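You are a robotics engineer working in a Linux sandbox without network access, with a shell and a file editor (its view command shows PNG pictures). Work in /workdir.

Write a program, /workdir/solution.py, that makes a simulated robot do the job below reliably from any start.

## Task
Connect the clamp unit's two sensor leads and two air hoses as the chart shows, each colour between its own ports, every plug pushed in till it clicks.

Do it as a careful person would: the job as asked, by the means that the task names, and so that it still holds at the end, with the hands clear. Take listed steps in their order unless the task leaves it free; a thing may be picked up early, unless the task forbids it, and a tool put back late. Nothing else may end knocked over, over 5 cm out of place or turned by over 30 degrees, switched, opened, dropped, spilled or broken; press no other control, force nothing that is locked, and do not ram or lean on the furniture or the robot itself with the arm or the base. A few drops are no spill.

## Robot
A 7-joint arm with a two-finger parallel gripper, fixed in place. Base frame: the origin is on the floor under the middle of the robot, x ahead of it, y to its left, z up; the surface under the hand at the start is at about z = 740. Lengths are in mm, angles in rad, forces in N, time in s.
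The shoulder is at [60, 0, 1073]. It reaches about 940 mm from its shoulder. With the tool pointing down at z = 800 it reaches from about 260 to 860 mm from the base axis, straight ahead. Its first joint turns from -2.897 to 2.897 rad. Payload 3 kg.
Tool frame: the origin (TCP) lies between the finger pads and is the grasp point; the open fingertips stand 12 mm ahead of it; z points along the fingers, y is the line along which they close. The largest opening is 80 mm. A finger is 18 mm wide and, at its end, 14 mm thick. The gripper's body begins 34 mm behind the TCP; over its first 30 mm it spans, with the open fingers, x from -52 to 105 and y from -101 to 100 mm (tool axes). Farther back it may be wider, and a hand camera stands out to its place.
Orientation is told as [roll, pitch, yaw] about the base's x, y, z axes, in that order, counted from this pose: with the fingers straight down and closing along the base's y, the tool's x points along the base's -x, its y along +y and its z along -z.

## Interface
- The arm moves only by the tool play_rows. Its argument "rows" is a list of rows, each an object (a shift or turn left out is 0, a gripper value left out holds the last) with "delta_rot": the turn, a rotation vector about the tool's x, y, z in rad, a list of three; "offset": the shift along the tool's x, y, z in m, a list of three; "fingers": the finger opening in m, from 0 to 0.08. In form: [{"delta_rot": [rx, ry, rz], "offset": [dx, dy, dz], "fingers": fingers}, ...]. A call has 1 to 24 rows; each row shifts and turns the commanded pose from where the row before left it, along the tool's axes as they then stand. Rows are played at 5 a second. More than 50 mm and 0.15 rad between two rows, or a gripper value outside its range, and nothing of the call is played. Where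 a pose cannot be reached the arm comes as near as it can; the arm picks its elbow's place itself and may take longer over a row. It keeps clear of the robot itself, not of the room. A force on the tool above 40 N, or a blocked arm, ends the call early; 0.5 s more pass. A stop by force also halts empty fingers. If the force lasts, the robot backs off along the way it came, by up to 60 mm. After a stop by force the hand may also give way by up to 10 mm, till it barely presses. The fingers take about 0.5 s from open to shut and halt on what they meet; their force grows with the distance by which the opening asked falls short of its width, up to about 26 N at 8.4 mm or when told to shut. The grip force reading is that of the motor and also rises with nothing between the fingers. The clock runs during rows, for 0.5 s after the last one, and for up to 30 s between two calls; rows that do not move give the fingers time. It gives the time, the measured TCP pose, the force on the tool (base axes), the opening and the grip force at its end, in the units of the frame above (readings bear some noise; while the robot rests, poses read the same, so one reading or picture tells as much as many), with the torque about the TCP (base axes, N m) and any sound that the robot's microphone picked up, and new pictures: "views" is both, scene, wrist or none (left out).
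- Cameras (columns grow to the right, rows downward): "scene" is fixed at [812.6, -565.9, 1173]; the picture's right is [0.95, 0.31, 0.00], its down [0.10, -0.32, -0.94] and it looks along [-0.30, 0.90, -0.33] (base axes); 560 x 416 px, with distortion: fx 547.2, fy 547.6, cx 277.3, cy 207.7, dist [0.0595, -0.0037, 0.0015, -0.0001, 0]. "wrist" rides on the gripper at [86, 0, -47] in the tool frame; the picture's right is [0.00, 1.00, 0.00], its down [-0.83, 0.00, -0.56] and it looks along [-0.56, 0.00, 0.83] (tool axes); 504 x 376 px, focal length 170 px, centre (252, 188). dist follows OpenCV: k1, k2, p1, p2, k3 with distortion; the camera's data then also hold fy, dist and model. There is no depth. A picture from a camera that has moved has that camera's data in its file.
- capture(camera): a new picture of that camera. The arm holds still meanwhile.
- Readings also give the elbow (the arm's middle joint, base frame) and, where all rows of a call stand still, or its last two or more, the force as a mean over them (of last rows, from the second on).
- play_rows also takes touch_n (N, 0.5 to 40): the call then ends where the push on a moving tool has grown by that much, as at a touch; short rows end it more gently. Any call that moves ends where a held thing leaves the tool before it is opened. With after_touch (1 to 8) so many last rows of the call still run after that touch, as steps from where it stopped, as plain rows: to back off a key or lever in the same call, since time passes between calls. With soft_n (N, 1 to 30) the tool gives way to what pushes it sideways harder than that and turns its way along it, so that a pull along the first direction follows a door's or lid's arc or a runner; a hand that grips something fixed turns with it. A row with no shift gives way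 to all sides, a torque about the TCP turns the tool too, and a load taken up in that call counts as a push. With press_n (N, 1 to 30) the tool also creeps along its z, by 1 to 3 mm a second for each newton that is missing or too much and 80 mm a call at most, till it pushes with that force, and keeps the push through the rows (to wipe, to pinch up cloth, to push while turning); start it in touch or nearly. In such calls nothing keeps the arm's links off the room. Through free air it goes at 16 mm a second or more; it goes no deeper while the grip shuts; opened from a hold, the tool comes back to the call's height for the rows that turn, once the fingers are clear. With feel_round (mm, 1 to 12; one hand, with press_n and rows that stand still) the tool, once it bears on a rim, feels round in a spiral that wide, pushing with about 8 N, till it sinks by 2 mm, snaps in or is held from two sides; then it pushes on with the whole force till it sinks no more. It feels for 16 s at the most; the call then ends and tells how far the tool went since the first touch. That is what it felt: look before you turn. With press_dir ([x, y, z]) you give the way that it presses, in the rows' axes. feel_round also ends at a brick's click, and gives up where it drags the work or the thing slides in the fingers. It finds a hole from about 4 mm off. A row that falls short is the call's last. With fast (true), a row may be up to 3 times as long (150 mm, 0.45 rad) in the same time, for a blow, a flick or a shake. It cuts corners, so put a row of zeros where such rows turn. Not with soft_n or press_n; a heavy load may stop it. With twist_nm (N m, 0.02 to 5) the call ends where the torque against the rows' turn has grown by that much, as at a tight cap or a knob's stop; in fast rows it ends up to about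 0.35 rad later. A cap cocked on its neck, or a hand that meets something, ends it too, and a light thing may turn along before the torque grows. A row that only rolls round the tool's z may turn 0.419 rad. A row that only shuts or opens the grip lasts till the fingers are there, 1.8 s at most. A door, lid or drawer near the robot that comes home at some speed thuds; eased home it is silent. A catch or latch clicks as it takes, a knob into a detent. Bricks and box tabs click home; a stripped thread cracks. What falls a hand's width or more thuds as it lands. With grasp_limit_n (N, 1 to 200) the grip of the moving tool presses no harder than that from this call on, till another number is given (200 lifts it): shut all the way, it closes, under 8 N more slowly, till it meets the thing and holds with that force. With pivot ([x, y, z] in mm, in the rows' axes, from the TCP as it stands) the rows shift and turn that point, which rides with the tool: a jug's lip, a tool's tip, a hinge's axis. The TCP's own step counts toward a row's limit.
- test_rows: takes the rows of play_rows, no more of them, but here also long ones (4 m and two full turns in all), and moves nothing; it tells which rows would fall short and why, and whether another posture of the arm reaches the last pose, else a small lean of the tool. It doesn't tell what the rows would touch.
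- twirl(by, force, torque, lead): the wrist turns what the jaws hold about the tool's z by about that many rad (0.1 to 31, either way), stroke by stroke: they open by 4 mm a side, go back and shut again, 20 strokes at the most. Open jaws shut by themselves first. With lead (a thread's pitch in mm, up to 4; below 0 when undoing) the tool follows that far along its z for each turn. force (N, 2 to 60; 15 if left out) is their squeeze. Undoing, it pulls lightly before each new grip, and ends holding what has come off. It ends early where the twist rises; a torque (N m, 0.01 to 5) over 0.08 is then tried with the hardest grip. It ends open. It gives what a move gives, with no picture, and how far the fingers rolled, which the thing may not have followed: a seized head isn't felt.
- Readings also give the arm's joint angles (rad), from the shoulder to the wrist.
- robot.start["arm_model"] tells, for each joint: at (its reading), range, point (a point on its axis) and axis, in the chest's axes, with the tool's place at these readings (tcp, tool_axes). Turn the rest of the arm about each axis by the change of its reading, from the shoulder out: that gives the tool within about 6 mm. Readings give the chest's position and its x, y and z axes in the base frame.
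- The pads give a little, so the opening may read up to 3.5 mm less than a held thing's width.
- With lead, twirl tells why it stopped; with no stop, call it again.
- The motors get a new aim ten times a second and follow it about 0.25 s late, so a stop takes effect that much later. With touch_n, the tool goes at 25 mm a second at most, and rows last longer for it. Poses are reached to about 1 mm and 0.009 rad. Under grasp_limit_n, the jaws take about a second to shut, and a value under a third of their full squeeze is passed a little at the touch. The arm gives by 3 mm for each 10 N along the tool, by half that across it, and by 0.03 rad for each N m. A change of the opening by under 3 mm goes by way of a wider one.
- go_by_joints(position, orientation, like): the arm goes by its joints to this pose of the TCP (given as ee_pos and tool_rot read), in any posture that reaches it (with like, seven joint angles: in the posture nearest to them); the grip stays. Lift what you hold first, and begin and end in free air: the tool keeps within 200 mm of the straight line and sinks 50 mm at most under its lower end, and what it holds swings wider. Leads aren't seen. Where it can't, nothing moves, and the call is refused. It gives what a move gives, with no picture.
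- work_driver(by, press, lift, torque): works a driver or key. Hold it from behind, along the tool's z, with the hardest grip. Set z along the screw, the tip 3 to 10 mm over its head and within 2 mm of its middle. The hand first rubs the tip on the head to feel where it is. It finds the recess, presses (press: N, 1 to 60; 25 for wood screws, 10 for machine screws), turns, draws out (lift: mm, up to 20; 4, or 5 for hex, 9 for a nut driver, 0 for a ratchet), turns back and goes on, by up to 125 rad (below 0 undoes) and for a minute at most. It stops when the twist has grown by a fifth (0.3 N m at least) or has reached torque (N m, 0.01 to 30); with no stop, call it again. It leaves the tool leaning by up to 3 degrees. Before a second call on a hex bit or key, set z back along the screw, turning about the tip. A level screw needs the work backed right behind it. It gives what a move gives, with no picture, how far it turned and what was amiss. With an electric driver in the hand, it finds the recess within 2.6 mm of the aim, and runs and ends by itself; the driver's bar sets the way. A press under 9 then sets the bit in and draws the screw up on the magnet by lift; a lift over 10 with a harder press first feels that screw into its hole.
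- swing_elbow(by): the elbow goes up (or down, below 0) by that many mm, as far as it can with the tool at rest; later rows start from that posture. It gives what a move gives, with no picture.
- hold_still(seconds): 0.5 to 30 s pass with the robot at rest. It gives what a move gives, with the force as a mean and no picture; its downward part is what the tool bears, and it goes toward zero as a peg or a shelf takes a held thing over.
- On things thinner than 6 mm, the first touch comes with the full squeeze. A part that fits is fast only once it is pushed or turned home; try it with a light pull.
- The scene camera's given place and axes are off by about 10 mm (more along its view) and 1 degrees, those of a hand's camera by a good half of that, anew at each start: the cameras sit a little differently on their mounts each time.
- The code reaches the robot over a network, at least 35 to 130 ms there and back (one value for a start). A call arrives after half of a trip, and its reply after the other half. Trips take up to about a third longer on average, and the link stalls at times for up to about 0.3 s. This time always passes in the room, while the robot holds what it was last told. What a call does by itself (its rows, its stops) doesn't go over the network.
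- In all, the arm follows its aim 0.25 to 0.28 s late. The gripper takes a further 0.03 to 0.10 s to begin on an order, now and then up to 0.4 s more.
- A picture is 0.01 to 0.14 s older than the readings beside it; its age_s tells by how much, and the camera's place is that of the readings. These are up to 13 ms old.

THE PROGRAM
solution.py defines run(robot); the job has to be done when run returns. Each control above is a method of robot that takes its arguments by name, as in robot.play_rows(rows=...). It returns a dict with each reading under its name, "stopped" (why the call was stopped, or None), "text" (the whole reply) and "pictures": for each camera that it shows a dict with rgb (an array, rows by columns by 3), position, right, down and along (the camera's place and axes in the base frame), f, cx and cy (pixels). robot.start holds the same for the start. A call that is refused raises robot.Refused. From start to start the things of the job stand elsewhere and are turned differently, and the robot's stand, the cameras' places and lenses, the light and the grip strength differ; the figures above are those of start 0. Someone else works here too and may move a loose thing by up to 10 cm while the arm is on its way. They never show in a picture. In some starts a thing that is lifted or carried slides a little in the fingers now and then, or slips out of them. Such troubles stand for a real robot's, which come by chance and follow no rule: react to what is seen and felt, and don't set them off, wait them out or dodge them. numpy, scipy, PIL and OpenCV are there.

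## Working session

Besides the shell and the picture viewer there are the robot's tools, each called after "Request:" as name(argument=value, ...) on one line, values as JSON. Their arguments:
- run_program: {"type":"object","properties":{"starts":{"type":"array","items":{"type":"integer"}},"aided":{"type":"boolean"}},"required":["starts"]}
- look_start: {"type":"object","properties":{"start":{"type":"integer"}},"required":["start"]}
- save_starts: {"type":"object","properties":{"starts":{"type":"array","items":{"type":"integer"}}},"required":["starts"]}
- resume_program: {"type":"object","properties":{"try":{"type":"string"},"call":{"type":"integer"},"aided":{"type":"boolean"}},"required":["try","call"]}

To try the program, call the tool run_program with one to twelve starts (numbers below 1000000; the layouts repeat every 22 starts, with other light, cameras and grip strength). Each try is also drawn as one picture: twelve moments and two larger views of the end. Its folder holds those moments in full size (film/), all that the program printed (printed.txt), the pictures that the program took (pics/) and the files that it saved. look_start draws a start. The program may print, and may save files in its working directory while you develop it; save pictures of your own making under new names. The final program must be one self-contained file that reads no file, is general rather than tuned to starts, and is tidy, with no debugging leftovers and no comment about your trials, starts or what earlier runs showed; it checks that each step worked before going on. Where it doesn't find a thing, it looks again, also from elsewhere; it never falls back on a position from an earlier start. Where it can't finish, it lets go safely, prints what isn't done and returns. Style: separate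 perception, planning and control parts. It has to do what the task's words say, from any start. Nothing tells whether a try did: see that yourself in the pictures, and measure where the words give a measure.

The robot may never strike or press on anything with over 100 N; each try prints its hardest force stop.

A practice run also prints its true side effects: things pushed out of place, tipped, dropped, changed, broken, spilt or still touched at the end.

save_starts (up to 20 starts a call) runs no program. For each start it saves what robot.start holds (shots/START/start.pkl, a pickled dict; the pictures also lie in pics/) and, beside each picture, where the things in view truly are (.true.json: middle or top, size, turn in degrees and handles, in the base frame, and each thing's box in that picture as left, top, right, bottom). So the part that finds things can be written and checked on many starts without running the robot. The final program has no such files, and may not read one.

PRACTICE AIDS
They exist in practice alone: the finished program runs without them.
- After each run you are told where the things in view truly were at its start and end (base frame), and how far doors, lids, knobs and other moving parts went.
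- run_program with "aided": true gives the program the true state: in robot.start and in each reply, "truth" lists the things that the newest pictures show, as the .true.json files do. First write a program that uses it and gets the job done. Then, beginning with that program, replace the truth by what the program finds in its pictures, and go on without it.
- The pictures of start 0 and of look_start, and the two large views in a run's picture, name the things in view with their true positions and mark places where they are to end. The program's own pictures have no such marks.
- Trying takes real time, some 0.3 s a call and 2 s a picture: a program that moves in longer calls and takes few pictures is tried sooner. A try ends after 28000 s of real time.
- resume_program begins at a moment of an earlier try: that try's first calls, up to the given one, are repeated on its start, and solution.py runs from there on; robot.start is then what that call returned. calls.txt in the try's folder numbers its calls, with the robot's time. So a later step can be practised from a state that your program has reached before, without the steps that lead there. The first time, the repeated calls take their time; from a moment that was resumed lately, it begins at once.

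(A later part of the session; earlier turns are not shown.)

```bash
cd /workdir && cat src/90_job.py src/80_survey.py
```

```text
class Job:
    """Takes one step after another, looking anew before each, till all ports hold their plugs."""
    MOST_STEPS, MOST_SETBACKS = 100, 24

    def __init__(self, arm, site):
        self.arm, self.site, self.hand = arm, site, Hand(arm, site)
        self.setbacks = dict.fromkeys(site.wiring, 0)       # steps with a lead since its last plug went in
        self.tried = []                                     # where the fingers went since a plug last went in
        self.doubtful, self.strained = set(), set()         # ports to make sure of by touch: now, and at the end
        self.felt = set()                                   # those that were made sure of
        self.sounds_heeded = 0

    def plan(self, colours, leads):
        """Chooses the next step with one of these leads."""
        steps = [plan_step(self.site, leads, colour, self.tried) for colour in colours]
        keep("leads", (dict(self.site.connected), list(self.tried), {c: (_plain(l.plugs), l.cables, l.covered, l.points, l.distance) for c, l in leads.items()}))  # DEV
        for colour, step in zip(colours, steps): note("ends", colour=colour, at=" ".join(place_of(self.site, plug) for plug in leads[colour].plugs), covered=leads[colour].covered, step=type(step).__name__, cost=step and step.cost, landing=getattr(step, 'hoist', None) and self.site.unit.to_local(step.hoist.landing)[:2], port=getattr(step, "port", ""))  # DEV
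        steps = [step for step in steps if step is not None]
        if not steps:
            for colour in colours:
                self.setbacks[colour] += 4
            raise Trouble("no way was found to a plug of the %s lead" % " or ".join(colours))
        return choose_step(self.site, leads, steps)

    def advance(self, colours):
        """Connects one plug of these leads, or brings it to a better place."""
        hand = self.hand
        leads = hand.find_leads(colours, thorough=min(self.setbacks[colour] for colour in colours) // 3)
        step = self.plan(colours, leads)
        note("chosen", colour=step.colour)  # DEV
        self.setbacks[step.colour] += 1
        self.tried.append(step.tool.origin)
        if isinstance(step, Drag):
            hand.pinch(step)
            hand.drag(step.goal)
            return
        hand.take(step)
        hand.carry(step)
        try:
            hand.insert(step.colour, step.port)
        except Trouble:
            hand.put_down_at = resting_pose(self.site, leads, step, self.tried)
            raise
        self.setbacks[step.colour] = 0
        self.tried.clear()

    def inspect(self):
        """Looks at the connected ports and gives those whose plug does not show as home."""
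        site, amiss = self.site, set()
        for air in (False, True):
            ports = [port for port in site.connected if is_air_port(port) == air]
            if not ports:
                continue
            lookout = site.before((np.mean([PORTS[port] for port in ports]), -10, 95))
            sight = self.hand.sight(*self.hand.way_to(lookout))
            for port in ports:
                out, quality = sight.seat_fit(site.connected[port], site.seated(port))
                note("seat", port=port, out=out, quality=quality)  # DEV
                if quality < 0.5 or out > 0.9:
                    amiss.add(port)
        return amiss

    def step(self):
        """Does the next thing; tells whether there is more to do."""
        colours = next_colours(self.site, self.setbacks)
        if self.arm.heard(self.sounds_heeded, "pop"):       # a plug has left its catch
            self.sounds_heeded, self.felt = len(self.arm.sounds), set()
            self.doubtful = self.inspect() or set(self.site.connected)
        elif self.doubtful:
            port = self.doubtful.pop()
            self.hand.push_again(port)
            self.felt.add(port)
        elif colours:
            if min(self.setbacks[colour] for colour in colours) >= self.MOST_SETBACKS:
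                return False
            self.advance(colours)
        else:
            self.doubtful = ((self.inspect() | self.strained) & set(self.site.connected)) - self.felt
            return bool(self.doubtful)
        return True

    def run(self):
        for _ in range(self.MOST_STEPS):
            try:
                if not self.step():
                    break
            except (Trouble, self.arm.robot.Refused) as trouble:
                print("Setback:", trouble)
                note("trouble", text=str(trouble))  # DEV
                if "force" in str(self.arm.reply["stopped"]):       # a lead may have pulled at its plugs
                    self.strained, self.felt = set(self.site.connected), set()
                self.hand.let_go()
        self.arm.move(*self.hand.way_to(self.site.before(MIDDLE_PLACE)))


def run(robot):
    arm, site = Arm(robot), None
    try:
        site = survey(arm)
        keep("site", (arm.mount, site.unit, site.chart))  # DEV
        Job(arm, site).run()
    except (Trouble, robot.Refused) as trouble:
        print("Stopped:", trouble)
    if site is None:
        print("Not done: no lead is connected.")
        return
    missing = ["%s to %s" % (colour, port) for colour in site.wiring for port in site.free_ports(colour)]
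    print("Not done: " + ", ".join(missing) if missing else "All eight plugs have clicked into their ports.")
# Poses of the tool in the unit's axes: a place, then yaw, pitch and roll in degrees.
FRONT_POSE = ((172, -90, 100), 0, -20, 0)
CALIBRATION_POSES = (((70, -75, 45), -40, -10, 0), ((100, -70, 70), 0, -10, 25), ((110, -75, 30), 0, -10, 0),
                     ((172, -30, 95), 0, 15, 0), ((240, -75, 30), 0, -10, 0), ((245, -70, 70), 0, -10, -25),
                     ((275, -75, 45), 40, -10, 0))
CHART_POSES = (((172, -20, 170), 0, -45, 0), ((100, -50, 190), 0, -40, 0), ((250, -50, 190), 0, -40, 0),
               ((172, 0, 220), 0, -35, 0))
LOOKOUTS = ((-130, -90, 170), (480, -90, 170), (172, -110, 170))
MORE_LOOKOUTS = ((-40, -170, 140), (380, -170, 140), (-220, -30, 200), (560, -70, 200), (172, -200, 140))
MIDDLE_PLACE = (172, -90, 170)
TRAVEL_HEIGHT, CARRY_HEIGHT = 45.0, 32.0        # of the TCP over the ports
NARROW = 20.0                                   # the fingers' opening between plugs in their ports


def before_unit(unit, place, yaw, pitch, roll):
    return tool_pose(unit.to_world(place), facing(unit) + np.radians(yaw), *np.radians([pitch, roll]))


def survey_unit(arm, scene, first_view):
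    """Finds the clamp unit and, on its ports, calibrates the hand's camera."""
    score, unit = find_unit([scene, first_view])
    middle = unit.to_world([UNIT_MIDDLE, 0, 0]) if score > 0.15 else arm.pose.origin
    for turn in (0.0, 0.3, -0.3, 0.7, -0.7, 1.1, -1.1):
        bearing = yaw_of(middle - SHOULDER) + turn
        high = tool_pose(SHOULDER + 440 * heading(bearing), bearing, -0.1)
        view = arm.look(at_height(arm.pose, high.origin[2]), high)
        fits = (find_unit(views) for views in ([scene, view], [view]))
        unit = next((pose for score, pose in fits if score > 0.35), None)
        if unit is None:
            continue
        front = before_unit(unit, *FRONT_POSE)
        arm.move(at_height(front, high.origin[2] - 40))
        close = [arm.look(front, touch_n=6)]
        score, unit = lock_on_ports(close[0], unit)
        if score > 0.4:
            close += [arm.look(before_unit(unit, *pose)) for pose in CALIBRATION_POSES]
            mount, unit, misfit, count = calibrate(close, unit, arm.given_mount)
            note("calibration", lock=score, misfit=misfit, count=count, unit=unit.origin)  # DEV
            if misfit < 0.6 and count >= 5:
                arm.mount = mount
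                return unit
    raise Trouble("the clamp unit was not found")


def survey_chart(arm, unit):
    """Finds the chart and reads it."""
    for pose in CHART_POSES:
        view = arm.look(before_unit(unit, *pose))
        score, chart = find_chart([view], unit)
        wiring = read_chart(view, chart)
        note("chart", score=score, read=bool(wiring))  # DEV
        if score > 0.25 and wiring:
            arm.move(before_unit(unit, MIDDLE_PLACE, 0, 0, 0), fingers=OPENING)
            return chart, wiring
    raise Trouble("the chart could not be read")


def survey(arm):
    """The site, as it is found in one of three attempts."""
    views = View.of(arm.reply["pictures"]["scene"]), arm.wrist_view()
    for _ in range(3):
        try:
            unit = survey_unit(arm, *views)
            return Site(unit, *survey_chart(arm, unit))
        except Trouble as trouble:
            print("Setback:", trouble)
    raise Trouble("the equipment could not be made out")


class Hand:
    """Looks at the bench and handles plugs and cables, checking each thing that it does."""

    def __init__(self, arm, site):
        self.arm, self.site = arm, site
        self.held = None                # the pose of a held plug in the tool's axes
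        self.put_down_at = None         # the tool's pose for laying that plug down, if need be

    def way_to(self, goal):
        height = self.site.unit.origin[2] + (TRAVEL_HEIGHT if self.held is None else CARRY_HEIGHT)
        return self.site.route(self.arm.pose, goal, height, self.held)

    def sight(self, *poses, **options):
        return BenchSight(self.arm.look(*poses, **options), self.site.unit, self.site.solids())

    def leads_in(self, sight):
        return sight.leads({colour: len(self.site.free_ports(colour)) for colour in self.site.wiring})

    def find_leads(self, colours, thorough):
        """Looks from one place after another till one of these leads is found; gives all leads as seen."""
        site, sightings = self.site, {colour: [] for colour in self.site.wiring}
        wanted = [colour for colour in colours if site.anchors(colour)] or colours
        ports = [PORTS[port] for colour in colours for port in site.wiring[colour]]
        side = min(ports) if np.mean(ports) < UNIT_MIDDLE else max(ports)
        places = sorted(LOOKOUTS, key=lambda place: abs(place[0] - side)) + list(MORE_LOOKOUTS)
        lookouts = [pose for pose in map(site.before, places) if reachable(pose) and site.clearance([pose]) > MARGIN]

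        def look_from(pose):
            for colour, lead in self.leads_in(self.sight(*self.way_to(pose))).items():
                sightings[colour].append(lead)
            return {colour: merged(seen) for colour, seen in sightings.items()}

        leads = look_from(lookouts[0])
        for count, lookout in enumerate(lookouts[1:]):
            far = [plug for colour in wanted if leads[colour].distance == sightings[colour][-1].distance > 345
                   for plug in leads[colour].plugs]
            nearer = site.lookout_over(far) if far else None
            if nearer is not None:
                leads = look_from(nearer)
            found = max(len(leads[colour].plugs) / len(site.free_ports(colour)) for colour in wanted)
            if count >= thorough and (found == 1 or (found > 0 and count >= 2)):
                break
            leads = look_from(lookout)
        return leads

    def hover(self, tool):
        """Goes to a little over a grip and looks at it."""
        self.arm.move(*self.way_to(tool.moved(UP * HOVER)))
        return self.sight(tool.moved(UP * HOVER), touch_n=6)

    def descend(self, goal):
        """Lowers the tool to the goal, or to just over what it meets; tells how far short it is."""
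        arm = self.arm
        arm.move(at_height(goal, arm.pose.origin[2] - 4), touch_n=6)
        for height, step in ((13.0, 4), (4.0, 2.5), (0.0, 1.5)):
            if not arm.try_move(goal.moved(UP * height), step=step, rest=2, touch_n=4) or arm.force[2] > 2.5:
                arm.move(arm.pose.moved(UP * 1.0))
                break
        return arm.pose.origin[2] - goal.origin[2]

    def rise(self):
        self.arm.move(self.arm.pose.moved(UP * HOVER), step=15)

    def pinch(self, step):
        """Finds the step's cable again from close by and pinches it."""
        arm = self.arm
        tool = self.hover(step.tool).cable_under(step.colour, step.tool)
        if tool is None:
            raise Trouble("the cable is not where it was")
        note("cable", shift=step.tool.to_local(tool.origin)[1], turn=wrap(tool_yaw(tool) - tool_yaw(step.tool)))  # DEV
        turn = wrap(tool_yaw(tool) - tool_yaw(step.tool))
        poses = [tool_pose(tool.origin, tool_yaw(tool) - np.clip(turn, -skew, skew), tool_pitch(tool))
                 for skew in (0.0, 0.15, 0.3)]
        tool = next((pose for pose in poses if reachable(pose, -4) and self.site.clearance([pose]) > MARGIN - 2), None)
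        if tool is None:
            raise Trouble("the cable cannot be pinched where it lies")
        short = self.descend(tool)
        width = arm.set_fingers(0)
        note("pinch", short=short, width=width, pitch=tool_pitch(tool), at=place_of(self.site, tool), to=place_of(self.site, step.goal))  # DEV
        if not 0.4 < width < 9.5:
            raise Trouble("the cable was missed")

    def drag(self, goal):
        """Draws the pinched cable to the goal and lets go."""
        arm = self.arm
        arm.move(*[pose.moved(UP * DRAG_LIFT) for pose in [arm.pose] + glide(arm.pose, goal, 15)], touch_n=6)
        arm.try_move(goal.moved(UP * 4), step=3, touch_n=3)
        arm.set_fingers(OPENING)
        self.rise()

    def take(self, step):
        """Finds the step's plug again from close by and grips it."""
        plug, tool = step.plug, step.tool
        for _ in range(3):
            above = tool
            leads = self.leads_in(self.hover(above))
            near = [seen for seen in leads[step.colour].plugs if np.linalg.norm(seen.origin - plug.origin) < 25]
            if not near:
                raise Trouble("the plug is not where it was")
            plug = min(near, key=lambda seen: np.linalg.norm(seen.origin - plug.origin))
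            cost, tool = best_grip(self.site, plug, Clutter.of(leads, apart_from=plug))
            note("close", off=step.plug.to_local(plug.origin), turn=wrap(yaw_of(plug.axes[:, 0]) - yaw_of(step.plug.axes[:, 0])), cost=cost, pitch=tool and tool_pitch(tool))  # DEV
            if tool is None:
                raise Trouble("the plug cannot be taken where it lies")
            if np.linalg.norm(tool.origin - above.origin) < 9 and tool.axes[:, 0] @ above.axes[:, 0] > 0.9:
                break
        self.come_down_on(tool)
        self.grip(plug)

    def come_down_on(self, tool):
        if self.descend(tool) > 5.5:
            raise Trouble("the fingers came down on something")

    def grip(self, plug):
        width = self.arm.set_fingers(0)
        note("grip", width=width)  # DEV
        if not 11.5 < width < 15.5:
            raise Trouble("the plug is not alone between the fingers")
        self.put_down_at = tool = self.arm.pose
        self.held = tool.inverse().carry(lying(plug.origin, tool_yaw(tool)))
        self.held.origin[1] = 0.0

    def check_hold(self, colour, port):
        """Looks at the held plug before its port and takes account of how far it has slid or tipped."""
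        sight = self.sight(self.tool_for(port, NOSE_LENGTH[is_air_port(port)] + 18), touch_n=7)
        tool = self.arm.pose
        plug, quality = held_plug(sight, colour, tool.carry(self.held))
        note("hold", quality=quality, moved=tool.carry(self.held).to_local(plug.origin), tip=np.degrees(np.arcsin(plug.axes[2, 0])), width=self.arm.opening)  # DEV
        keep("hold", (colour, self.held))  # DEV
        if self.arm.opening < 11 or quality < 0.6:
            raise Trouble("the plug is not seen in the fingers")
        self.held = tool.inverse().carry(plug)
        x, _, z = self.held.origin
        self.held.origin[1] = 0.0
        seat = self.tool_for(port, 0)
        if not (-13 < x < 4 and 1.5 < z < 14.5 and reachable(seat, -4) and self.site.clearance([seat]) > -3):
            raise Trouble("the plug sits badly in the fingers")

    def tool_for(self, port, out):
        """The tool's pose that has the held plug so far out of its seat in a port."""
        return self.site.seated(port, out).carry(self.held.inverse())

    def carry(self, step):
        """Brings the held plug, and its lead after it, before its port."""
        site, start = self.site, self.arm.pose
        goal = self.tool_for(step.port, NOSE_LENGTH[is_air_port(step.port)] + 18)
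        above = at_height(goal, site.unit.origin[2] + CARRY_HEIGHT)
        if step.hoist is not None:
            way = site.hoisting_route(start, above, step.hoist, self.held)
        elif site.anchors(step.colour):
            way = self.way_to(goal)
        else:
            way = site.towing_route(start, above, self.held)
        self.arm.move(*way, touch_n=7)

    def insert(self, colour, port):
        """Pushes the held plug into its port till it clicks, and lets go."""
        arm, nose = self.arm, NOSE_LENGTH[is_air_port(port)]
        for higher in (0.0, 0.0, -3.5, 3.5):
            self.check_hold(colour, port)
            arm.try_move(self.tool_for(port, nose + 4).moved(UP * higher), step=5, rest=1, touch_n=6)
            if self.push_home(self.tool_for(port, -8).moved(UP * higher)):
                return self.release(colour, port)
            self.back_out()
        raise Trouble("the plug did not click into " + port)

    def back_out(self):
        self.arm.try_move(self.arm.pose.moved(-24 * self.site.unit.axes[:, 1]), step=3, touch_n=20)

    def push_home(self, goal, clicked=False):
        """Pushes, feeling round if need be; tells whether the plug clicked in and bears a light pull."""
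        arm, inward, since = self.arm, self.site.unit.axes[:, 1], len(self.arm.sounds)
        arm.try_move(goal, step=2, touch_n=15)
        note("push", clicked=arm.heard(since, "snap"), miss=self.site.unit.axes.T @ (arm.pose.origin - goal.origin) + [0, 8, 0])  # DEV
        if not (clicked or arm.heard(since, "snap", "click")) and arm.opening > 11:
            arm.play([{}] * 4, press_n=17, feel_round=6, press_dir=(inward @ arm.pose.axes).tolist())
            note("feel", clicked=arm.heard(since, "snap"), miss=self.site.unit.axes.T @ (arm.pose.origin - goal.origin) + [0, 8, 0])  # DEV
        if not (clicked or arm.heard(since, "snap", "click")):
            return False
        home = arm.pose
        arm.try_move(home.moved(-10 * inward), step=0.5, touch_n=4)
        note("pull", stopped=bool(arm.reply["stopped"]), moved=(home.origin - arm.pose.origin) @ inward)  # DEV
        return (home.origin - arm.pose.origin) @ inward < 2.5 and not arm.heard(since, "pop")

    def release(self, colour, port):
        self.site.connected[port], self.held = colour, None
        self.arm.set_fingers(NARROW)
        self.rise()
        self.arm.set_fingers(OPENING)

    def push_again(self, port):
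        """Feels for the plug in a port and pushes it home; an empty port counts as free again."""
        seat = self.site.seated(port)
        tool = tool_pose(seat.to_world([-GRIP_BEHIND - 1, 0, 6]), facing(self.site.unit))
        self.arm.move(*self.way_to(tool), fingers=NARROW)
        self.come_down_on(tool)
        colour = self.site.connected.pop(port)
        self.grip(seat)
        self.put_down_at = None
        if not self.push_home(self.tool_for(port, -8), clicked=True):
            self.back_out()
            raise Trouble("the plug does not hold in " + port)
        self.release(colour, port)

    def let_go(self):
        """Lays a held plug down, at the place for it or else before the unit, and takes the hand up."""
        arm, site = self.arm, self.site
        if self.held is not None and arm.opening > 11:
            x, y, _ = site.unit.to_local(arm.pose.origin)
            ahead = site.over_bench(site.unit.to_world([x, min(y, -110), 0]), facing(site.unit), tool_pitch(arm.pose), 2)
            for spot in filter(None, (self.put_down_at, ahead)):
                try:
                    arm.move(*self.way_to(spot), touch_n=7)
                    break
                except Trouble:
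                    continue
            arm.try_move(at_height(arm.pose, spot.origin[2] + 0.5), step=4, touch_n=3)
        self.held = None
        arm.set_fingers(max(NARROW, min(arm.opening + 4, 28)))
        arm.try_move(arm.pose.moved(UP * HOVER), step=15)
        arm.set_fingers(OPENING)
```

```bash
cd /workdir && cat src/60_plan.py
```

```text
# ======================================================================================
# Planning
# ======================================================================================

WRIST_BEHIND, WRIST_ASIDE = 207.0, 88.0     # from the TCP: along the tool, and towards the shoulder
WRIST_REACH, NEAREST = 703.0, 300.0         # from the shoulder; the TCP from the shoulder's axis
WRIST_MIDDLE, WRIST_RANGE = 0.785, 2.7      # of the tool's yaw less its bearing from the shoulder
PITCHES = (0.0, -0.12, -0.24)               # the tool leans back to reach farther
OPENING = 24.0                              # of the fingers, to go round a plug or a cable
GRIP_BEHIND = 4.0                           # the TCP behind a held plug's middle
HOVER = 30.0                                # over a grip, for a close look
DRAG_LIFT = 17.0                            # of the fingers while they draw a cable
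HOIST, HOIST_REACH = 435.0, 690.0           # over the bench, where a lead hangs free; the reach up there
HANG_BEHIND = 40.0                          # a hanging lead behind the TCP
FRONT_LIMIT = -215.0                        # before the ports: cables are not drawn nearer to the bench's edge
MARGIN = 6.0                                # between the hand and the equipment


def box_points(low, high, step):
    """Points on a box's faces."""
    points = lattice(*[np.linspace(a, b, int(np.ceil((b - a) / step)) + 1) for a, b in zip(low, high)])
    return points[(np.isclose(points, low) | np.isclose(points, high)).any(1)]


HAND_POINTS = np.concatenate([box_points(low, high, 12.0 if high[2] > -60 else 30.0)
                              for low, high in hand_boxes(OPENING)])
PLUG_POINTS = box_points((BOOT_END, -7, -7), (NUT_FRONT + 13, 7, 7), 7.0)


def wrist_turn(tool):
    """How far the wrist's last joint is from the middle of its range."""
    return wrap(tool_yaw(tool) - yaw_of(tool.origin - SHOULDER) - WRIST_MIDDLE)


def reachable(tool, spare=0.0):
    along = tool.axes[:, 2]
    wrist = tool.origin - WRIST_BEHIND * along - SHOULDER
    aside = wrist - (wrist @ along) * along
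    wrist = wrist - WRIST_ASIDE * aside / np.linalg.norm(aside)
    return (np.linalg.norm(wrist) < WRIST_REACH - spare and abs(wrist_turn(tool)) < WRIST_RANGE
            and np.linalg.norm((tool.origin - SHOULDER)[:2]) > NEAREST)


def glide(start, goal, step=25.0):
    """Poses on the straight way to the goal, turning the way round that the wrist allows."""
    shift, tip = goal.origin - start.origin, tool_pitch(goal) - tool_pitch(start)
    turn = (wrist_turn(goal) - wrist_turn(start)
            + wrap(yaw_of(goal.origin - SHOULDER) - yaw_of(start.origin - SHOULDER)))
    count = int(np.ceil(max(np.linalg.norm(shift) / step, np.hypot(turn, tip) / 0.13, 1)))
    return [tool_pose(start.origin + share * shift, tool_yaw(start) + share * turn, tool_pitch(start) + share * tip)
            for share in np.arange(1, count) / count] + [goal]


@dataclass
class Site:
    """The equipment on the bench, the wiring that is asked for, and the colour in each port so far."""
    unit: Pose
    chart: Pose
    wiring: dict
    connected: dict = field(default_factory=dict)

    @property
    def bench(self):
        return self.unit.origin[2] - PORT_HEIGHT

    def free_ports(self, colour):
        return [port for port in self.wiring[colour] if port not in self.connected]

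    def anchors(self, colour):
        """Where a lead is already held by a port."""
        return [self.seated(port).origin for port in self.wiring[colour] if port in self.connected]

    def before(self, place, yaw=0.0, pitch=0.0, roll=0.0):
        return tool_pose(self.unit.to_world(place), facing(self.unit) + yaw, pitch, roll)

    def over_bench(self, place, yaw, pitch, gap):
        """The tool's pose with the fingers' lowest corner so far over the bench."""
        return at_height(tool_pose(place, yaw, pitch),
                         self.bench + gap + FINGERTIP * np.cos(pitch) + 9 * abs(np.sin(pitch)))

    def seated(self, port, out=0.0):
        """The pose of a plug in a port, or so far out of it."""
        return lying(self.unit.to_world([PORTS[port], -NUT_FRONT - out, 0]), facing(self.unit))

    def solids(self):
        plugs = [Solid.box(self.seated(port), (BOOT_END - 8, -7, -7), (NUT_FRONT, 7, 7)) for port in self.connected]
        return unit_solids(self.unit) + [chart_solid(self.chart)] + plugs

    def clearance(self, tools, held=None):
        """The least distance of the hand, and of a plug in it, from the equipment."""
        points = HAND_POINTS if held is None else np.r_[HAND_POINTS, held.to_world(PLUG_POINTS)]
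        points = np.concatenate([tool.to_world(points) for tool in tools])
        return min(solid.distance(points).min() for solid in self.solids())

    def route(self, start, goal, height, held=None):
        """A clear way that rises to at least this height, crosses the bench and ends over the goal."""
        depths = [self.unit.to_local(tool.origin)[1] for tool in (start, goal)]
        for rise in (0, 25, 60, 120):
            first, last = (at_height(tool, max(height + rise, tool.origin[2])) for tool in (start, goal))
            needed = min(MARGIN, self.clearance([first, last], held)) - 0.5
            for lane in (-50, -90, -130):
                corners = [tool.moved(self.unit.axes[:, 1] * min(lane - depth, 0))
                           for tool, depth in zip((first, last), depths)]
                way = glide(first, corners[0]) + glide(*corners) + glide(corners[1], last)
                if needed > 0 and self.clearance(way, held) >= needed:
                    return [first] + way
        raise Trouble("there is no clear way for the hand")

    def towing_route(self, start, last, held):
        """A way for a plug that tows its lead: wide round the unit's corner, to leave the lead in the open."""
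        first = at_height(start, last.origin[2])
        aside = (start.origin - last.origin) @ self.unit.axes[:, 0]
        wide = last.moved(self.unit.axes @ [0.15 * aside, -100 * ramp(abs(aside), 80, 250), 0])
        plate = unit_solids(self.unit)[0]
        for back in np.arange(0, 240, 30):
            corner = first.moved(-back * self.unit.axes[:, 1])
            gaps = plate.distance(np.linspace(*(at_height(tool, self.bench + 5).origin for tool in (corner, wide))))
            way = glide(first, corner) + glide(corner, wide) + glide(wide, last)
            if gaps.min() > 30 and reachable(corner) and reachable(wide) and self.clearance(way, held) > MARGIN:
                return [first] + way
        return self.route(start, last, last.origin[2], held)

    def hoisting_route(self, start, goal, hoist, held):
        """A way that lifts a lead till it hangs free of the others, and lays it out towards the goal."""
        inward, outward = self.unit.axes[:, 1], (hoist.middle - SHOULDER) * [1, 1, 0]
        middle = SHOULDER + outward * min(1.0, HOIST_REACH / np.linalg.norm(outward))
        top = at_height(tool_pose(middle, tool_yaw(start)), self.bench + HOIST)
        over = at_height(tool_pose(hoist.landing + HANG_BEHIND * inward, tool_yaw(goal)), self.bench + HOIST)
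        corner = top.moved(inward * min((over.origin - top.origin) @ inward, 0))
        for rise in (50, 150, 280):
            stops = [start, start.moved(UP * rise), at_height(top, self.bench + 300), top, corner, over, goal]
            way = [pose for pair in zip(stops, stops[1:]) for pose in glide(*pair)]
            if self.clearance(way, held) > min(MARGIN, self.clearance([start, goal], held)) - 0.5:
                return way
        raise Trouble("there is no clear way to lift the lead")

    def lookout_over(self, plugs):
        """A pose from which the hand's camera sees these plugs from near by."""
        x, y, _ = np.mean([self.unit.to_local(plug.origin) for plug in plugs], axis=0)
        poses = (self.before((x, y - back, 105)) for back in np.arange(45, 300, 20))
        return next((pose for pose in poses if reachable(pose) and self.clearance([pose]) > 15), None)


@dataclass
class Hoist:
    """Lift a lead over its middle till it hangs free, and set its lower plug down on the landing."""
    middle: np.ndarray
    landing: np.ndarray


@dataclass
class Grasp:
    """Take a plug and put it into a port."""
    colour: str
    plug: Pose
    port: str
    tool: Pose
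    cost: float
    hoist: Hoist = None


@dataclass
class Drag:
    """Pinch a cable and draw it, so that its plug comes to where it can be taken."""
    colour: str
    tool: Pose
    goal: Pose
    cost: float


@dataclass
class Clutter:
    """Points of what lies on the bench."""
    cables: np.ndarray
    plugs: np.ndarray

    @classmethod
    def of(cls, leads, other_than=None, apart_from=None):
        """Of the leads other than that of one colour, apart from one plug."""
        leads = [lead for colour, lead in leads.items() if colour != other_than]
        plugs = [plug.to_world(PLUG_POINTS) for lead in leads for plug in lead.plugs if plug is not apart_from]
        none = [np.zeros((0, 3))]
        return cls(np.concatenate(none + [lead.points for lead in leads]), np.concatenate(none + plugs))


def count_under(tool, points):
    """How many points lie under or between the open fingers."""
    local = tool_pose(tool.origin, tool_yaw(tool)).to_local(points)
    return int((np.abs(local[:, :2]) < (11, OPENING / 2 + 16)).all(1).sum())


def gaps_to(points, line):
    """Each point's distance on the bench from the nearest of the line's points."""
    return np.linalg.norm(points[:, None, :2] - line[:, :2], axis=2).min(1, initial=np.inf)


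def tries_near(tried, place):
    return int((gaps_to(np.reshape(tried, (-1, 3)), place[None]) < 20).sum())


def best_grip(site, plug, clutter, spare=0.0):
    """The cost and the tool's pose of the best grip on a plug; no pose if there is none.

    The fingers stay above cables that lie under them.
    """
    options = []
    for turn, pitch in lattice((0.0, 0.15, -0.15, 0.3, -0.3), PITCHES):
        pose = (plug.to_world([-GRIP_BEHIND, 0, 0]), yaw_of(plug.axes[:, 0]) + turn, pitch)
        cables, plugs = (count_under(tool_pose(*pose), points) for points in (clutter.cables, clutter.plugs))
        cost = 45 * abs(turn) + 60 * abs(pitch) + 5 * np.sqrt(cables) + 50 * np.sqrt(plugs)
        options.append((cost, site.over_bench(*pose, 4.8 if cables > 2 else 2.0 + 4 * pitch)))
    for cost, tool in sorted(options, key=lambda option: option[0]):
        if reachable(tool, spare) and site.clearance([tool]) > MARGIN + spare - 1:
            return cost, tool
    return np.inf, None


def best_pinch(site, leads, colour, cable, indices, tried):
    """The cost, the tool's pose and the index of the best pinch on a stretch of cable, or None."""
    own, foreign, plugs = leads[colour].points, Clutter.of(leads, colour).cables, Clutter.of(leads).plugs
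    options = []
    for i in indices[indices < len(cable) - 3]:
        yaw = yaw_of(cable[i - 2] - cable[i + 2])
        bend = abs(wrap(yaw_of(cable[i - 3] - cable[i]) - yaw_of(cable[i] - cable[i + 3])))
        beside = own[gaps_to(own, cable[max(i - 6, 0):i + 7]) > 6]
        counts = [count_under(tool_pose(cable[i], yaw), points) for points in (beside, foreign, plugs)]
        cost = 0.6 * i + 10 * bend + np.sqrt(counts) @ [15, 35, 50] + 45 * tries_near(tried, cable[i])
        for turn, pitch in lattice((0.0, 0.2, -0.2, np.pi), PITCHES):
            tool = site.over_bench(cable[i], yaw + turn, pitch, 0.8)
            options.append((cost + 15 * min(abs(turn), 0.6) + 60 * abs(pitch), tool, i))
    options.sort(key=lambda option: option[0])
    return next((option for option in options
                 if reachable(option[1], 2) and site.clearance([option[1]]) > MARGIN + 3), None)


def pinches_anywhere(site, leads, colour, tried):
    """The best pinch on each stretch where a lead's cable runs nearly straight."""
    points = leads[colour].points
    for point in thinned(points, 12):
        near = points[gaps_to(points, point[None]) < 14]
        if len(near) >= 9:
            _, spread, axes = np.linalg.svd(near - near.mean(0), full_matrices=False)
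            if spread[1] < 0.3 * spread[0]:
                stretch = near.mean(0) + np.outer(np.arange(-15, 16, 5), axes[0])
                yield from filter(None, [best_pinch(site, leads, colour, stretch, np.array([3]), tried)])


def trail(plug, pinch, shift, leash=0.0):
    """A plug's last pose and its track, as the cable that it trails on is drawn along a line."""
    track = [plug.origin[:2]]
    leash = max(leash, np.linalg.norm(pinch[:2] - track[0]))
    for share in np.linspace(0.1, 1, 10):
        hand = (pinch + share * shift)[:2]
        away = track[-1] - hand
        track.append(hand + away * min(1.0, leash / max(np.hypot(*away), 1.0)))
    track = np.c_[track, np.full(len(track), plug.origin[2])]
    moved = np.linalg.norm(track[-1] - track[0]) > 5
    return lying(track[-1], yaw_of(away)) if moved else plug, track


def drag_options(site, leads, colour, index, port, pinch):
    """The drags from one pinch: a first price, the tool's goal, and what would become of the plug."""
    cost, tool, i = pinch
    lead = leads[colour]
    plug, slack = lead.plugs[index], CABLE_LENGTH - 5.0 * i
    others = Clutter.of(leads, colour)
    for distance, turn in lattice((40, 65, 90, 120, 160, 200, 250, 310), np.linspace(-1.8, 1.8, 13)):
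        shift = -distance * heading(facing(site.unit) + turn)
        hand = tool.origin + shift
        drawn, track = trail(plug, tool.origin, shift)
        x, y, _ = site.unit.to_local(drawn.origin)
        if (drawn is plug or y < -160 or site.unit.to_local(hand)[1] < FRONT_LIMIT
                or any(np.linalg.norm(hand - anchor) > slack - 30 for anchor in site.anchors(colour))):
            continue
        mates = [trail(mate, tool.origin, shift, slack - 130)[0] for mate in lead.plugs if mate is not plug]
        bunching = sum(max(38 - np.linalg.norm(mate.origin - drawn.origin), 0) for mate in mates)
        swept = (gaps_to(others.cables, np.r_[track, np.linspace(tool.origin, hand, 11)]) < 14).sum()
        askew = abs(wrap(yaw_of(drawn.axes[:, 0]) - facing(site.unit)))
        astray = max((x - UNIT_MIDDLE) * np.sign(UNIT_MIDDLE - PORTS[port]) - 40, 0)
        price = (cost + 0.05 * distance + 0.02 * abs(x - PORTS[port]) + 0.3 * astray + 0.15 * max(y + 50, 0)
                 + 8 * askew + 5 * bunching + 1.5 * np.sqrt(swept))
        swing = wrap(yaw_of(drawn.origin - hand) - yaw_of(plug.origin - tool.origin))
        around = replace(others, plugs=np.concatenate([others.plugs] + [mate.to_world(PLUG_POINTS) for mate in mates]))
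        yield price, tool, tool_pose(hand, tool_yaw(tool) + swing, tool_pitch(tool)), drawn, track, around


def plan_drag(site, leads, colour, index, port, tried):
    """The best drag for one plug; None if there is none."""
    pinches = [best_pinch(site, leads, colour, leads[colour].cables[index], np.arange(*stretch), tried)
               for stretch in ((3, 10), (10, 20), (20, 34), (34, 46))]
    options = [option for pinch in pinches if pinch
               for option in drag_options(site, leads, colour, index, port, pinch)]
    best = None
    for price, tool, goal, drawn, track, around in sorted(options, key=lambda option: option[0]):
        if best is not None and 30 + price > best.cost:
            break
        gaps = np.min([solid.distance(track) for solid in site.solids()], axis=0)
        rubbing = max(min(gaps[0], 12) - gaps.min(), 0)
        if reachable(goal) and rubbing < 20:
            cost = 30 + price + 4 * rubbing + min(best_grip(site, drawn, around, 18)[0], 60)
            if (best is None or cost < best.cost) and site.clearance(glide(tool, goal)) > MARGIN - 2:
                best = Drag(colour, tool, goal, cost)
    return best


def plan_tug(site, leads, colour, tried):
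    """A drag that draws any stretch of a lead into the open, for when its plugs can't be got at."""
    anchors, tugs = site.anchors(colour), []
    for cost, tool, _ in pinches_anywhere(site, leads, colour, tried):
        leash = min([np.linalg.norm(tool.origin - anchor) for anchor in anchors], default=300)
        for distance, turn in lattice((50, 90, 140), np.linspace(-1.6, 1.6, 9)):
            goal = tool.moved(-distance * heading(facing(site.unit) + turn))
            if (leash > 80 and site.unit.to_local(goal.origin)[1] > FRONT_LIMIT
                    and all(np.linalg.norm(goal.origin - anchor) < leash + 30 for anchor in anchors)):
                gain = distance * (0.1 + 0.4 * np.cos(turn)) + 0.1 * min(leash, 300)
                tugs.append(Drag(colour, tool, goal, 250 + cost - gain))
    return next((tug for tug in sorted(tugs, key=lambda tug: tug.cost)
                 if reachable(tug.goal) and site.clearance(glide(tug.tool, tug.goal)) > MARGIN - 2), None)


def plan_grasp(site, leads, colour, plug, port, tried):
    """The best grasp of one plug; None if there is none. Failed tries speak against it."""
    cost, tool = best_grip(site, plug, Clutter.of(leads, apart_from=plug), 3)
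    return None if tool is None else Grasp(colour, plug, port, tool, cost + 25 * tries_near(tried, plug.origin) ** 2)


def assign_ports(site, plugs, ports):
    """Pairs plugs (by index) with ports so that the lead won't cross itself; the leading plug is first."""
    across = [site.unit.to_local(plug.origin)[0] for plug in plugs]
    order, ports = np.argsort(across), sorted(ports, key=PORTS.get)
    if plugs and np.mean(across) < np.mean([PORTS[port] for port in ports]):
        order, ports = order[::-1], ports[::-1]
    return list(zip(order, ports))


def low_steps(site, leads, colour, tried):
    """The steps that leave a lead on the bench."""
    steps = []
    for rank, (index, port) in enumerate(assign_ports(site, leads[colour].plugs, site.free_ports(colour))):
        options = [plan_grasp(site, leads, colour, leads[colour].plugs[index], port, tried)]
        if options[0] is None or options[0].cost > 35:
            options.append(plan_drag(site, leads, colour, index, port, tried))
        steps += [replace(step, cost=step.cost + 80 * rank) for step in filter(None, options)]
        if any(step.cost < 80 for step in steps):
            break
    return steps


def open_spots(site, others):
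    """Places on the bench before the unit, and what speaks against laying a plug on each."""
    places = lattice(np.arange(-200, 541, 30), (-110, -135, -160), [PLUG_RADIUS - PORT_HEIGHT])
    spots = site.unit.to_world(places)
    grips = [best_grip(site, lying(spot, yaw_of(site.unit.axes[:, 0])), others, 12)[0] for spot in spots]
    room = gaps_to(spots, np.r_[others.cables, others.plugs])
    return spots, 60 * ramp(room, 70, 10) + np.minimum(grips, 60) + 0.1 * np.abs(places[:, 1] + 130)


def hoist_steps(site, leads, colour, tried):
    """The grasps that lift a lead clear of the others on the way to its first port."""
    lead, loose, steps = leads[colour], loose_points(site, leads, colour), []
    spots, prices = open_spots(site, Clutter.of(leads, colour))
    across = site.unit.to_local(spots)[:, 0]
    for port, other in (site.wiring[colour], site.wiring[colour][::-1]):
        end = site.seated(port, 45).origin
        backwards = (across - PORTS[port]) * (PORTS[other] - PORTS[port]) < 0
        crossed = [(gaps_to(loose, np.linspace(spot, end, 20)) < 12).sum() for spot in spots]
        costs = prices + 40 * backwards + 0.4 * np.abs(gaps_to(spots, end[None]) - 260) + 5 * np.sqrt(crossed)
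        hoist = Hoist(lead.points.mean(0), spots[costs.argmin()])
        grasps = filter(None, [plan_grasp(site, leads, colour, plug, port, tried) for plug in lead.plugs])
        steps += [replace(grasp, cost=30 + 0.5 * costs.min() + grasp.cost, hoist=hoist) for grasp in grasps]
    return steps


def resting_pose(site, leads, step, tried):
    """Where to lay down a plug that did not go in. A begun lead is drawn straight, to undo loops."""
    if not site.anchors(step.colour):
        return site.over_bench(site.seated(step.port, 100).origin, facing(site.unit), 0, 2)
    anchor, along = site.anchors(step.colour)[0], site.unit.axes[:, 0]
    spots, prices = open_spots(site, Clutter.of(leads, step.colour))
    sides = np.sign((spots - anchor) @ along)
    backwards = sides != np.sign((site.seated(step.port).origin - anchor) @ along)
    failures = (sides[:, None] == np.sign((np.array(tried) - anchor) @ along)).sum(1)
    spot = spots[np.argmin(prices + np.abs(gaps_to(spots, anchor[None]) - 255) + 50 * backwards + 35 * failures)]
    return best_grip(site, lying(spot, yaw_of(spot - anchor)), Clutter.of({}))[1]


def loose_points(site, leads, colour):
    """Points of the other leads that still have a loose end."""
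    clutter = Clutter.of({other: lead for other, lead in leads.items() if site.free_ports(other)}, colour)
    return np.r_[clutter.cables, clutter.plugs]


def tangles(site, leads, colour):
    """Whether another loose lead lies across this one, or between it and its ports."""
    own = Clutter.of({colour: leads[colour]})
    ends = [site.seated(port, 100).origin for port in site.wiring[colour]]
    hull = cv2.convexHull(np.r_[own.cables, own.plugs, ends][:, :2].astype(np.float32))
    return sum(cv2.pointPolygonTest(hull, (x, y), False) > 0 for x, y, _ in loose_points(site, leads, colour)) > 4


def crosses_itself(lead):
    cables = [cable[:, :2] for cable in lead.cables if len(cable) > 2] or [np.zeros((0, 2))]
    points = np.concatenate([cable[1:-1] for cable in cables])
    ways = np.concatenate([cable[2:] - cable[:-2] for cable in cables])
    ways /= np.linalg.norm(ways, axis=1, keepdims=True)
    return ((np.linalg.norm(points[:, None] - points, axis=2) < 4) & (np.abs(ways @ ways.T) < 0.85)).any()


def buries(site, leads, colour):
    """Whether a plug of another lead lies where this one's loop is to be."""
    low, high = sorted(PORTS[port] for port in site.wiring[colour])
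    places = site.unit.to_local(Clutter.of(leads, colour).plugs)
    return ((places[:, :2] > (low - 30, -210)) & (places[:, :2] < (high + 30, -10))).all(1).any()


def plan_step(site, leads, colour, tried):
    """The cheapest next step with one lead; None if there is none."""
    if len(leads[colour].points) == 0:
        return None
    steps = low_steps(site, leads, colour, tried)
    if not site.anchors(colour) and (tangles(site, leads, colour) or crosses_itself(leads[colour])):
        steps = [replace(step, cost=step.cost + 40) for step in steps if isinstance(step, Drag)]
        steps += hoist_steps(site, leads, colour, tried)
    if all(step.cost > 200 for step in steps):
        steps += filter(None, [plan_tug(site, leads, colour, tried)])
    return min(steps, key=lambda step: step.cost, default=None)


def next_colours(site, setbacks):
    """The leads to choose from: those of the first kind that is still loose, unless they keep failing."""
    def urgency(colour):
        return setbacks[colour] // 8, is_air_port(site.wiring[colour][0])

    waiting = [colour for colour in site.wiring if site.free_ports(colour)]
    return [colour for colour in waiting if urgency(colour) == min(map(urgency, waiting))]


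def choose_step(site, leads, steps):
    """Of the steps for several leads: one that is begun first, or the one on top, or the nearer one."""
    def cost(step):
        colour = step.colour
        away = abs(site.unit.to_local(step.tool.origin)[0] - UNIT_MIDDLE)
        missing = len(site.free_ports(colour)) - len(leads[colour].plugs)
        begun = bool(site.anchors(colour)) and not tangles(site, leads, colour)
        return (0.4 * step.cost + 6 * min(leads[colour].covered, 6) + 0.2 * away + 40 * missing
                + 60 * buries(site, leads, colour) - 130 * begun)

    return min(steps, key=cost)
```

```bash
cd /workdir && cat src/10_base.py src/70_arm.py; cat build.sh; cat dev/stress.py
```

```text
"""Connect the clamp unit's sensor leads and air hoses as its wiring chart shows.

The file has four parts: what is known of the equipment, perception, planning and control.
Lengths are in mm, angles in rad and forces in N.
"""
from dataclasses import dataclass, field, replace

import cv2
import numpy as np
from scipy import ndimage
from scipy.optimize import least_squares
from scipy.spatial.transform import Rotation

# ======================================================================================
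# Equipment
# ======================================================================================

UP = np.array([0.0, 0.0, 1.0])
BENCH_HEIGHT = 740.0                    # roughly; measured anew from the ports
SHOULDER = np.array([60.0, 0.0, 1073.0])
TOOL_DOWN = np.diag([-1.0, 1.0, -1.0])
FINGERTIP = 12.0                        # ahead of the TCP

# The unit's axes: x along the row of ports, y into them, z up, from the first port.
PORTS = {"sensor 1": 0.0, "sensor 2": 34.0, "hub 1": 78.0, "hub 2": 108.0, "hub 3": 138.0,
         "hub 4": 168.0, "valve A": 210.0, "valve B": 244.0, "cylinder 1": 286.0,
         "cylinder 2": 344.0}
PORT_HEIGHT = 52.0                      # over the bench
UNIT_MIDDLE = 172.0
UNIT_BOXES = np.array([                 # lowest and highest corner
    [[-32, -12, -52], [388, 62, -42]],  # base plate
    [[-12, 0, -52], [46, 42, 19]],      # sensors
    [[46, 0, -52], [260, 75, 28]],      # hub and valve, with their feeds behind
    [[210, 14, 28], [244, 48, 44]],     # solenoid
    [[260, 0, -52], [360, 46, 22]],     # cylinder
    [[360, 10, -12], [388, 34, 12]],    # piston rod
], float)

# The chart's axes are like the unit's, from the middle of its foot; its board leans back.
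CHART_WIDTH, CHART_LENGTH, CHART_DEPTH, CHART_LEAN = 420.0, 300.0, 195.0, np.radians(28)

# A lead's hue in degrees, and the saturation at its outline, with the bench taken as white.
LEAD_COLOURS = {"green": (136, 0.29), "yellow": (52, 0.46), "red": (0, 0.38), "blue": (220, 0.40)}
CABLE_RADIUS, CABLE_LENGTH = 2.0, 345.0

# A plug's x points to its nose: boot, coloured sleeve, nut and nose follow each other.
BOOT_END, SLEEVE_END, NUT_START, NUT_FRONT = -23.0, -15.0, 4.0, 15.0
NOSE_LENGTH = {False: 10.0, True: 13.0}     # sensor plug and air plug
PLUG_RADIUS = 7.0
PLUG_SECTION = np.array([(7, 4), (4, 7), (-4, 7), (-7, 4), (-7, -4), (-4, -7), (4, -7), (7, -4)], float)


class Trouble(Exception):
    """A step did not work."""


def is_air_port(name):
    return name.startswith(("valve", "cylinder"))


def heading(yaw):
    return np.array([np.cos(yaw), np.sin(yaw), 0.0])


def yaw_of(vector):
    return float(np.arctan2(vector[1], vector[0]))


def wrap(angle):
    return (angle + np.pi) % (2 * np.pi) - np.pi


def ramp(x, low, high):
    return np.clip((x - low) / (high - low), 0.0, 1.0)


def lattice(*axes):
    """All combinations of the given values, one to a row."""
    return np.array(np.meshgrid(*axes, indexing="ij"), float).reshape(len(axes), -1).T


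@dataclass
class Pose:
    """A place and its axes, which are the matrix's columns."""
    origin: np.ndarray
    axes: np.ndarray

    def to_world(self, points):
        return np.asarray(points, float) @ self.axes.T + self.origin

    def to_local(self, points):
        return (np.asarray(points, float) - self.origin) @ self.axes

    def carry(self, inner):
        return Pose(self.to_world(inner.origin), self.axes @ inner.axes)

    def inverse(self):
        return Pose(-self.origin @ self.axes, self.axes.T)

    def moved(self, shift):
        return Pose(self.origin + shift, self.axes)

    def nudged(self, step):
        """Shifted and turned along its own axes by six numbers."""
        return self.carry(Pose(np.asarray(step[:3]), Rotation.from_rotvec(step[3:6]).as_matrix()))


def standing(origin, yaw):
    """The axes of a thing on the bench whose y, which leads into its front, has this yaw."""
    inward = heading(yaw)
    return Pose(np.asarray(origin, float), np.stack([np.cross(inward, UP), inward, UP], axis=1))


def tool_pose(position, yaw, pitch=0.0, roll=0.0):
    axes = Rotation.from_euler("xyz", [roll, pitch, yaw]).as_matrix() @ TOOL_DOWN
    return Pose(np.asarray(position, float), axes)


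def tool_yaw(tool):
    return yaw_of(-tool.axes[:, 0])


def tool_pitch(tool):
    return float(np.arcsin(tool.axes[2, 0]))


def at_height(pose, height):
    return pose.moved(UP * (height - pose.origin[2]))


def facing(thing):
    return yaw_of(thing.axes[:, 1])


def lying(origin, yaw, pitch=0.0):
    """The pose of a plug whose nose points along this yaw."""
    return Pose(np.asarray(origin, float), Rotation.from_euler("yz", [pitch, yaw]).as_matrix())


@dataclass
class Solid:
    """A convex body: the points p with normals @ p <= limits."""
    normals: np.ndarray
    limits: np.ndarray

    @classmethod
    def box(cls, frame, low, high):
        return cls(np.r_[np.eye(3), -np.eye(3)], np.r_[high, np.negative(low)].astype(float)).placed(frame)

    def placed(self, frame):
        normals = self.normals @ frame.axes.T
        return Solid(normals, self.limits + normals @ frame.origin)

    def distance(self, points):
        return (points @ self.normals.T - self.limits).max(-1)

    def blocks(self, eye, rays, margin=0.0):
        """Which rays from the eye run into the body."""
        slope = rays @ self.normals.T
        slope = np.where(np.abs(slope) < 1e-9, 1e-9, slope)
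        meet = (self.limits + margin - self.normals @ eye) / slope
        enter = np.where(slope < 0, meet, 0.0).max(-1)
        return np.maximum(enter, 0.0) < np.where(slope > 0, meet, np.inf).min(-1)


def unit_solids(unit):
    return [Solid.box(unit, low, high) for low, high in UNIT_BOXES]


def chart_solid(chart):
    half, sin, cos = CHART_WIDTH / 2, np.sin(CHART_LEAN), np.cos(CHART_LEAN)
    normals = np.r_[np.eye(3), -np.eye(3), [[0, -cos, sin]]]
    return Solid(normals, np.array([half, CHART_DEPTH, CHART_LENGTH * cos, half, 2, 0, 2])).placed(chart)


def hand_boxes(opening):
    """The hand's parts as boxes in the tool's axes: fingers first, then what is above them."""
    gap = opening / 2
    fingers = [((-9, gap, -10), (9, gap + 14, FINGERTIP)), ((-11, gap, -34), (11, gap + 26, -10))]
    fingers += [((low[0], -high[1], low[2]), (high[0], -low[1], high[2])) for low, high in fingers]
    return fingers + [((-22, -102, -55), (22, 102, -34)),       # body
                      ((-32, -104, -105), (32, 104, -55)),
                      ((-54, -18, -95), (-22, 18, -40)),        # block on its front
                      ((66, -22, -85), (114, 22, -34)),         # camera
                      ((-65, -90, -260), (65, 90, -105))]       # wrist


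# ======================================================================================
# Control
# ======================================================================================

class Arm:
    """Moves the tool between poses in the base frame and keeps the newest readings.

    Each move starts from the measured pose, so a short move also takes out what the arm is off by.
    """
    ROW_LIMIT = 24

    def __init__(self, robot):
        self.robot = robot
        self.reply = robot.start
        self.given_mount = self.pose.inverse().carry(View.of(robot.start["pictures"]["wrist"]).camera)
        self.mount = self.given_mount
        self.sounds = []                # all that was heard so far

    @property
    def pose(self):
        roll, pitch, yaw = self.reply["tool_rot"]
        return tool_pose(self.reply["ee_pos"], yaw, pitch, roll)

    @property
    def opening(self):
        return float(self.reply["grip_width"])

    @property
    def force(self):
        return np.asarray(self.reply["wrist_force"], float)

    def heard(self, since, *words):
        return any(word in sound for sound in self.sounds[since:] for word in words)

    def wrist_view(self):
        return View.of(self.reply["pictures"]["wrist"], self.pose, self.opening).mounted(self.mount)

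    @staticmethod
    def rows_between(start, goal, step):
        spin = Rotation.from_matrix(start.axes.T @ goal.axes).as_rotvec()
        shift = goal.origin - start.origin
        count = int(np.ceil(max(np.linalg.norm(shift) / step, np.linalg.norm(spin) / 0.14, 1)))
        rows = []
        for i in range(count):
            axes = start.axes @ Rotation.from_rotvec(spin * i / count).as_matrix()
            rows.append({"offset": (shift @ axes / count / 1000).tolist(), "delta_rot": (spin / count).tolist()})
        return rows

    def play(self, rows, views="none", **options):
        """Plays the rows; tells whether they ran to their end."""
        for first in range(0, len(rows), self.ROW_LIMIT):
            last = first + self.ROW_LIMIT >= len(rows)
            self.reply = self.robot.play_rows(rows=rows[first:first + self.ROW_LIMIT],
                                              views=views if last else "none", **options)
            self.sounds.append(str(self.reply.get("heard")))
            if self.reply["stopped"]:
                return False
        return True

    def try_move(self, *poses, step=40.0, fingers=None, rest=0, **options):
        rows = []
        for start, goal in zip((self.pose,) + poses, poses):
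            rows += self.rows_between(start, goal, step)
        rows += [{} for _ in range(rest)]
        if fingers is not None:
            rows[0]["fingers"] = fingers / 1000
        return self.play(rows, **options)

    def move(self, *poses, **options):
        if not self.try_move(*poses, **options):
            raise Trouble("the arm " + str(self.reply["stopped"]).split(";")[0])

    def look(self, *poses, **options):
        self.move(*poses, rest=2, views="wrist", **options)
        return self.wrist_view()

    def set_fingers(self, opening):
        self.play([{"fingers": opening / 1000}, {}, {}, {}])
        return self.opening


#!/bin/sh
# ./build.sh -> dev build with logging; ./build.sh final -> clean; ./build.sh stress "scramble unplug"
cd /workdir
cat src/[0-9]*.py > dev/sol.py
if [ "$1" = final ]; then grep -v '# DEV$' dev/sol.py > solution.py; else cat dev/sol.py dev/logwrap.py > solution.py; fi
if [ "$1" = stress ]; then echo "STRESS = '$2'" >> solution.py; cat dev/stress.py >> solution.py; fi
python3 -m py_compile solution.py


# ---- stress hooks (dev only)
_job_run = Job.run
def _scramble(job, rng, count):
    site, hand = job.site, job.hand
    for colour in list(site.wiring) * count:
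        try:
            leads = hand.find_leads([colour], 0)
            pinches = [p for p in pinches_anywhere(site, leads, colour, []) if p[0] < 25]
            pinch = pinches[rng.integers(len(pinches))] if pinches else None
            if pinch is None: continue
            tool = pinch[1]
            air = is_air_port(site.wiring[colour][0])
            for _ in range(300):
                place = site.unit.to_world([rng.uniform(300, 560) if air else rng.uniform(-220, 60), rng.uniform(-130, 60), 0])
                goal = at_height(tool_pose(place, tool_yaw(tool) + rng.uniform(-1, 1), tool_pitch(tool)), tool.origin[2])
                if np.linalg.norm(goal.origin - tool.origin) > 50 and reachable(goal) and site.clearance(glide(tool, goal)) > MARGIN:
                    step = Drag(colour, tool, goal, 0); hand.pinch(step); hand.drag(goal); break
        except Trouble as t:
            note("scramble trouble", text=str(t)); hand.let_go()
    note("scrambled")
def _unplug(job, port, out):
    hand, arm, site = job.hand, job.arm, job.site
    seat = site.seated(port)
    tool = tool_pose(seat.to_world([-GRIP_BEHIND - 1, 0, 6]), facing(site.unit))
    arm.move(*hand.way_to(tool), fingers=NARROW); hand.come_down_on(tool); arm.set_fingers(0)
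    arm.try_move(arm.pose.moved(-out * site.unit.axes[:, 1]), step=2)
    note("unplug", port=port, out=out, heard=arm.sounds[-1])
    arm.set_fingers(NARROW); hand.rise(); arm.set_fingers(OPENING)
def _stress_run(job):
    rng = np.random.default_rng(int(abs(job.site.unit.origin[0] * 1000)))
    if "scramble" in STRESS: _scramble(job, rng, 1)
    _job_run(job)
    if "unplug" in STRESS:
        ports = list(job.site.connected); rng.shuffle(ports)
        _unplug(job, ports[0], 22); _unplug(job, ports[1], 6)
        _job_run(job)
Job.run = _stress_run
```

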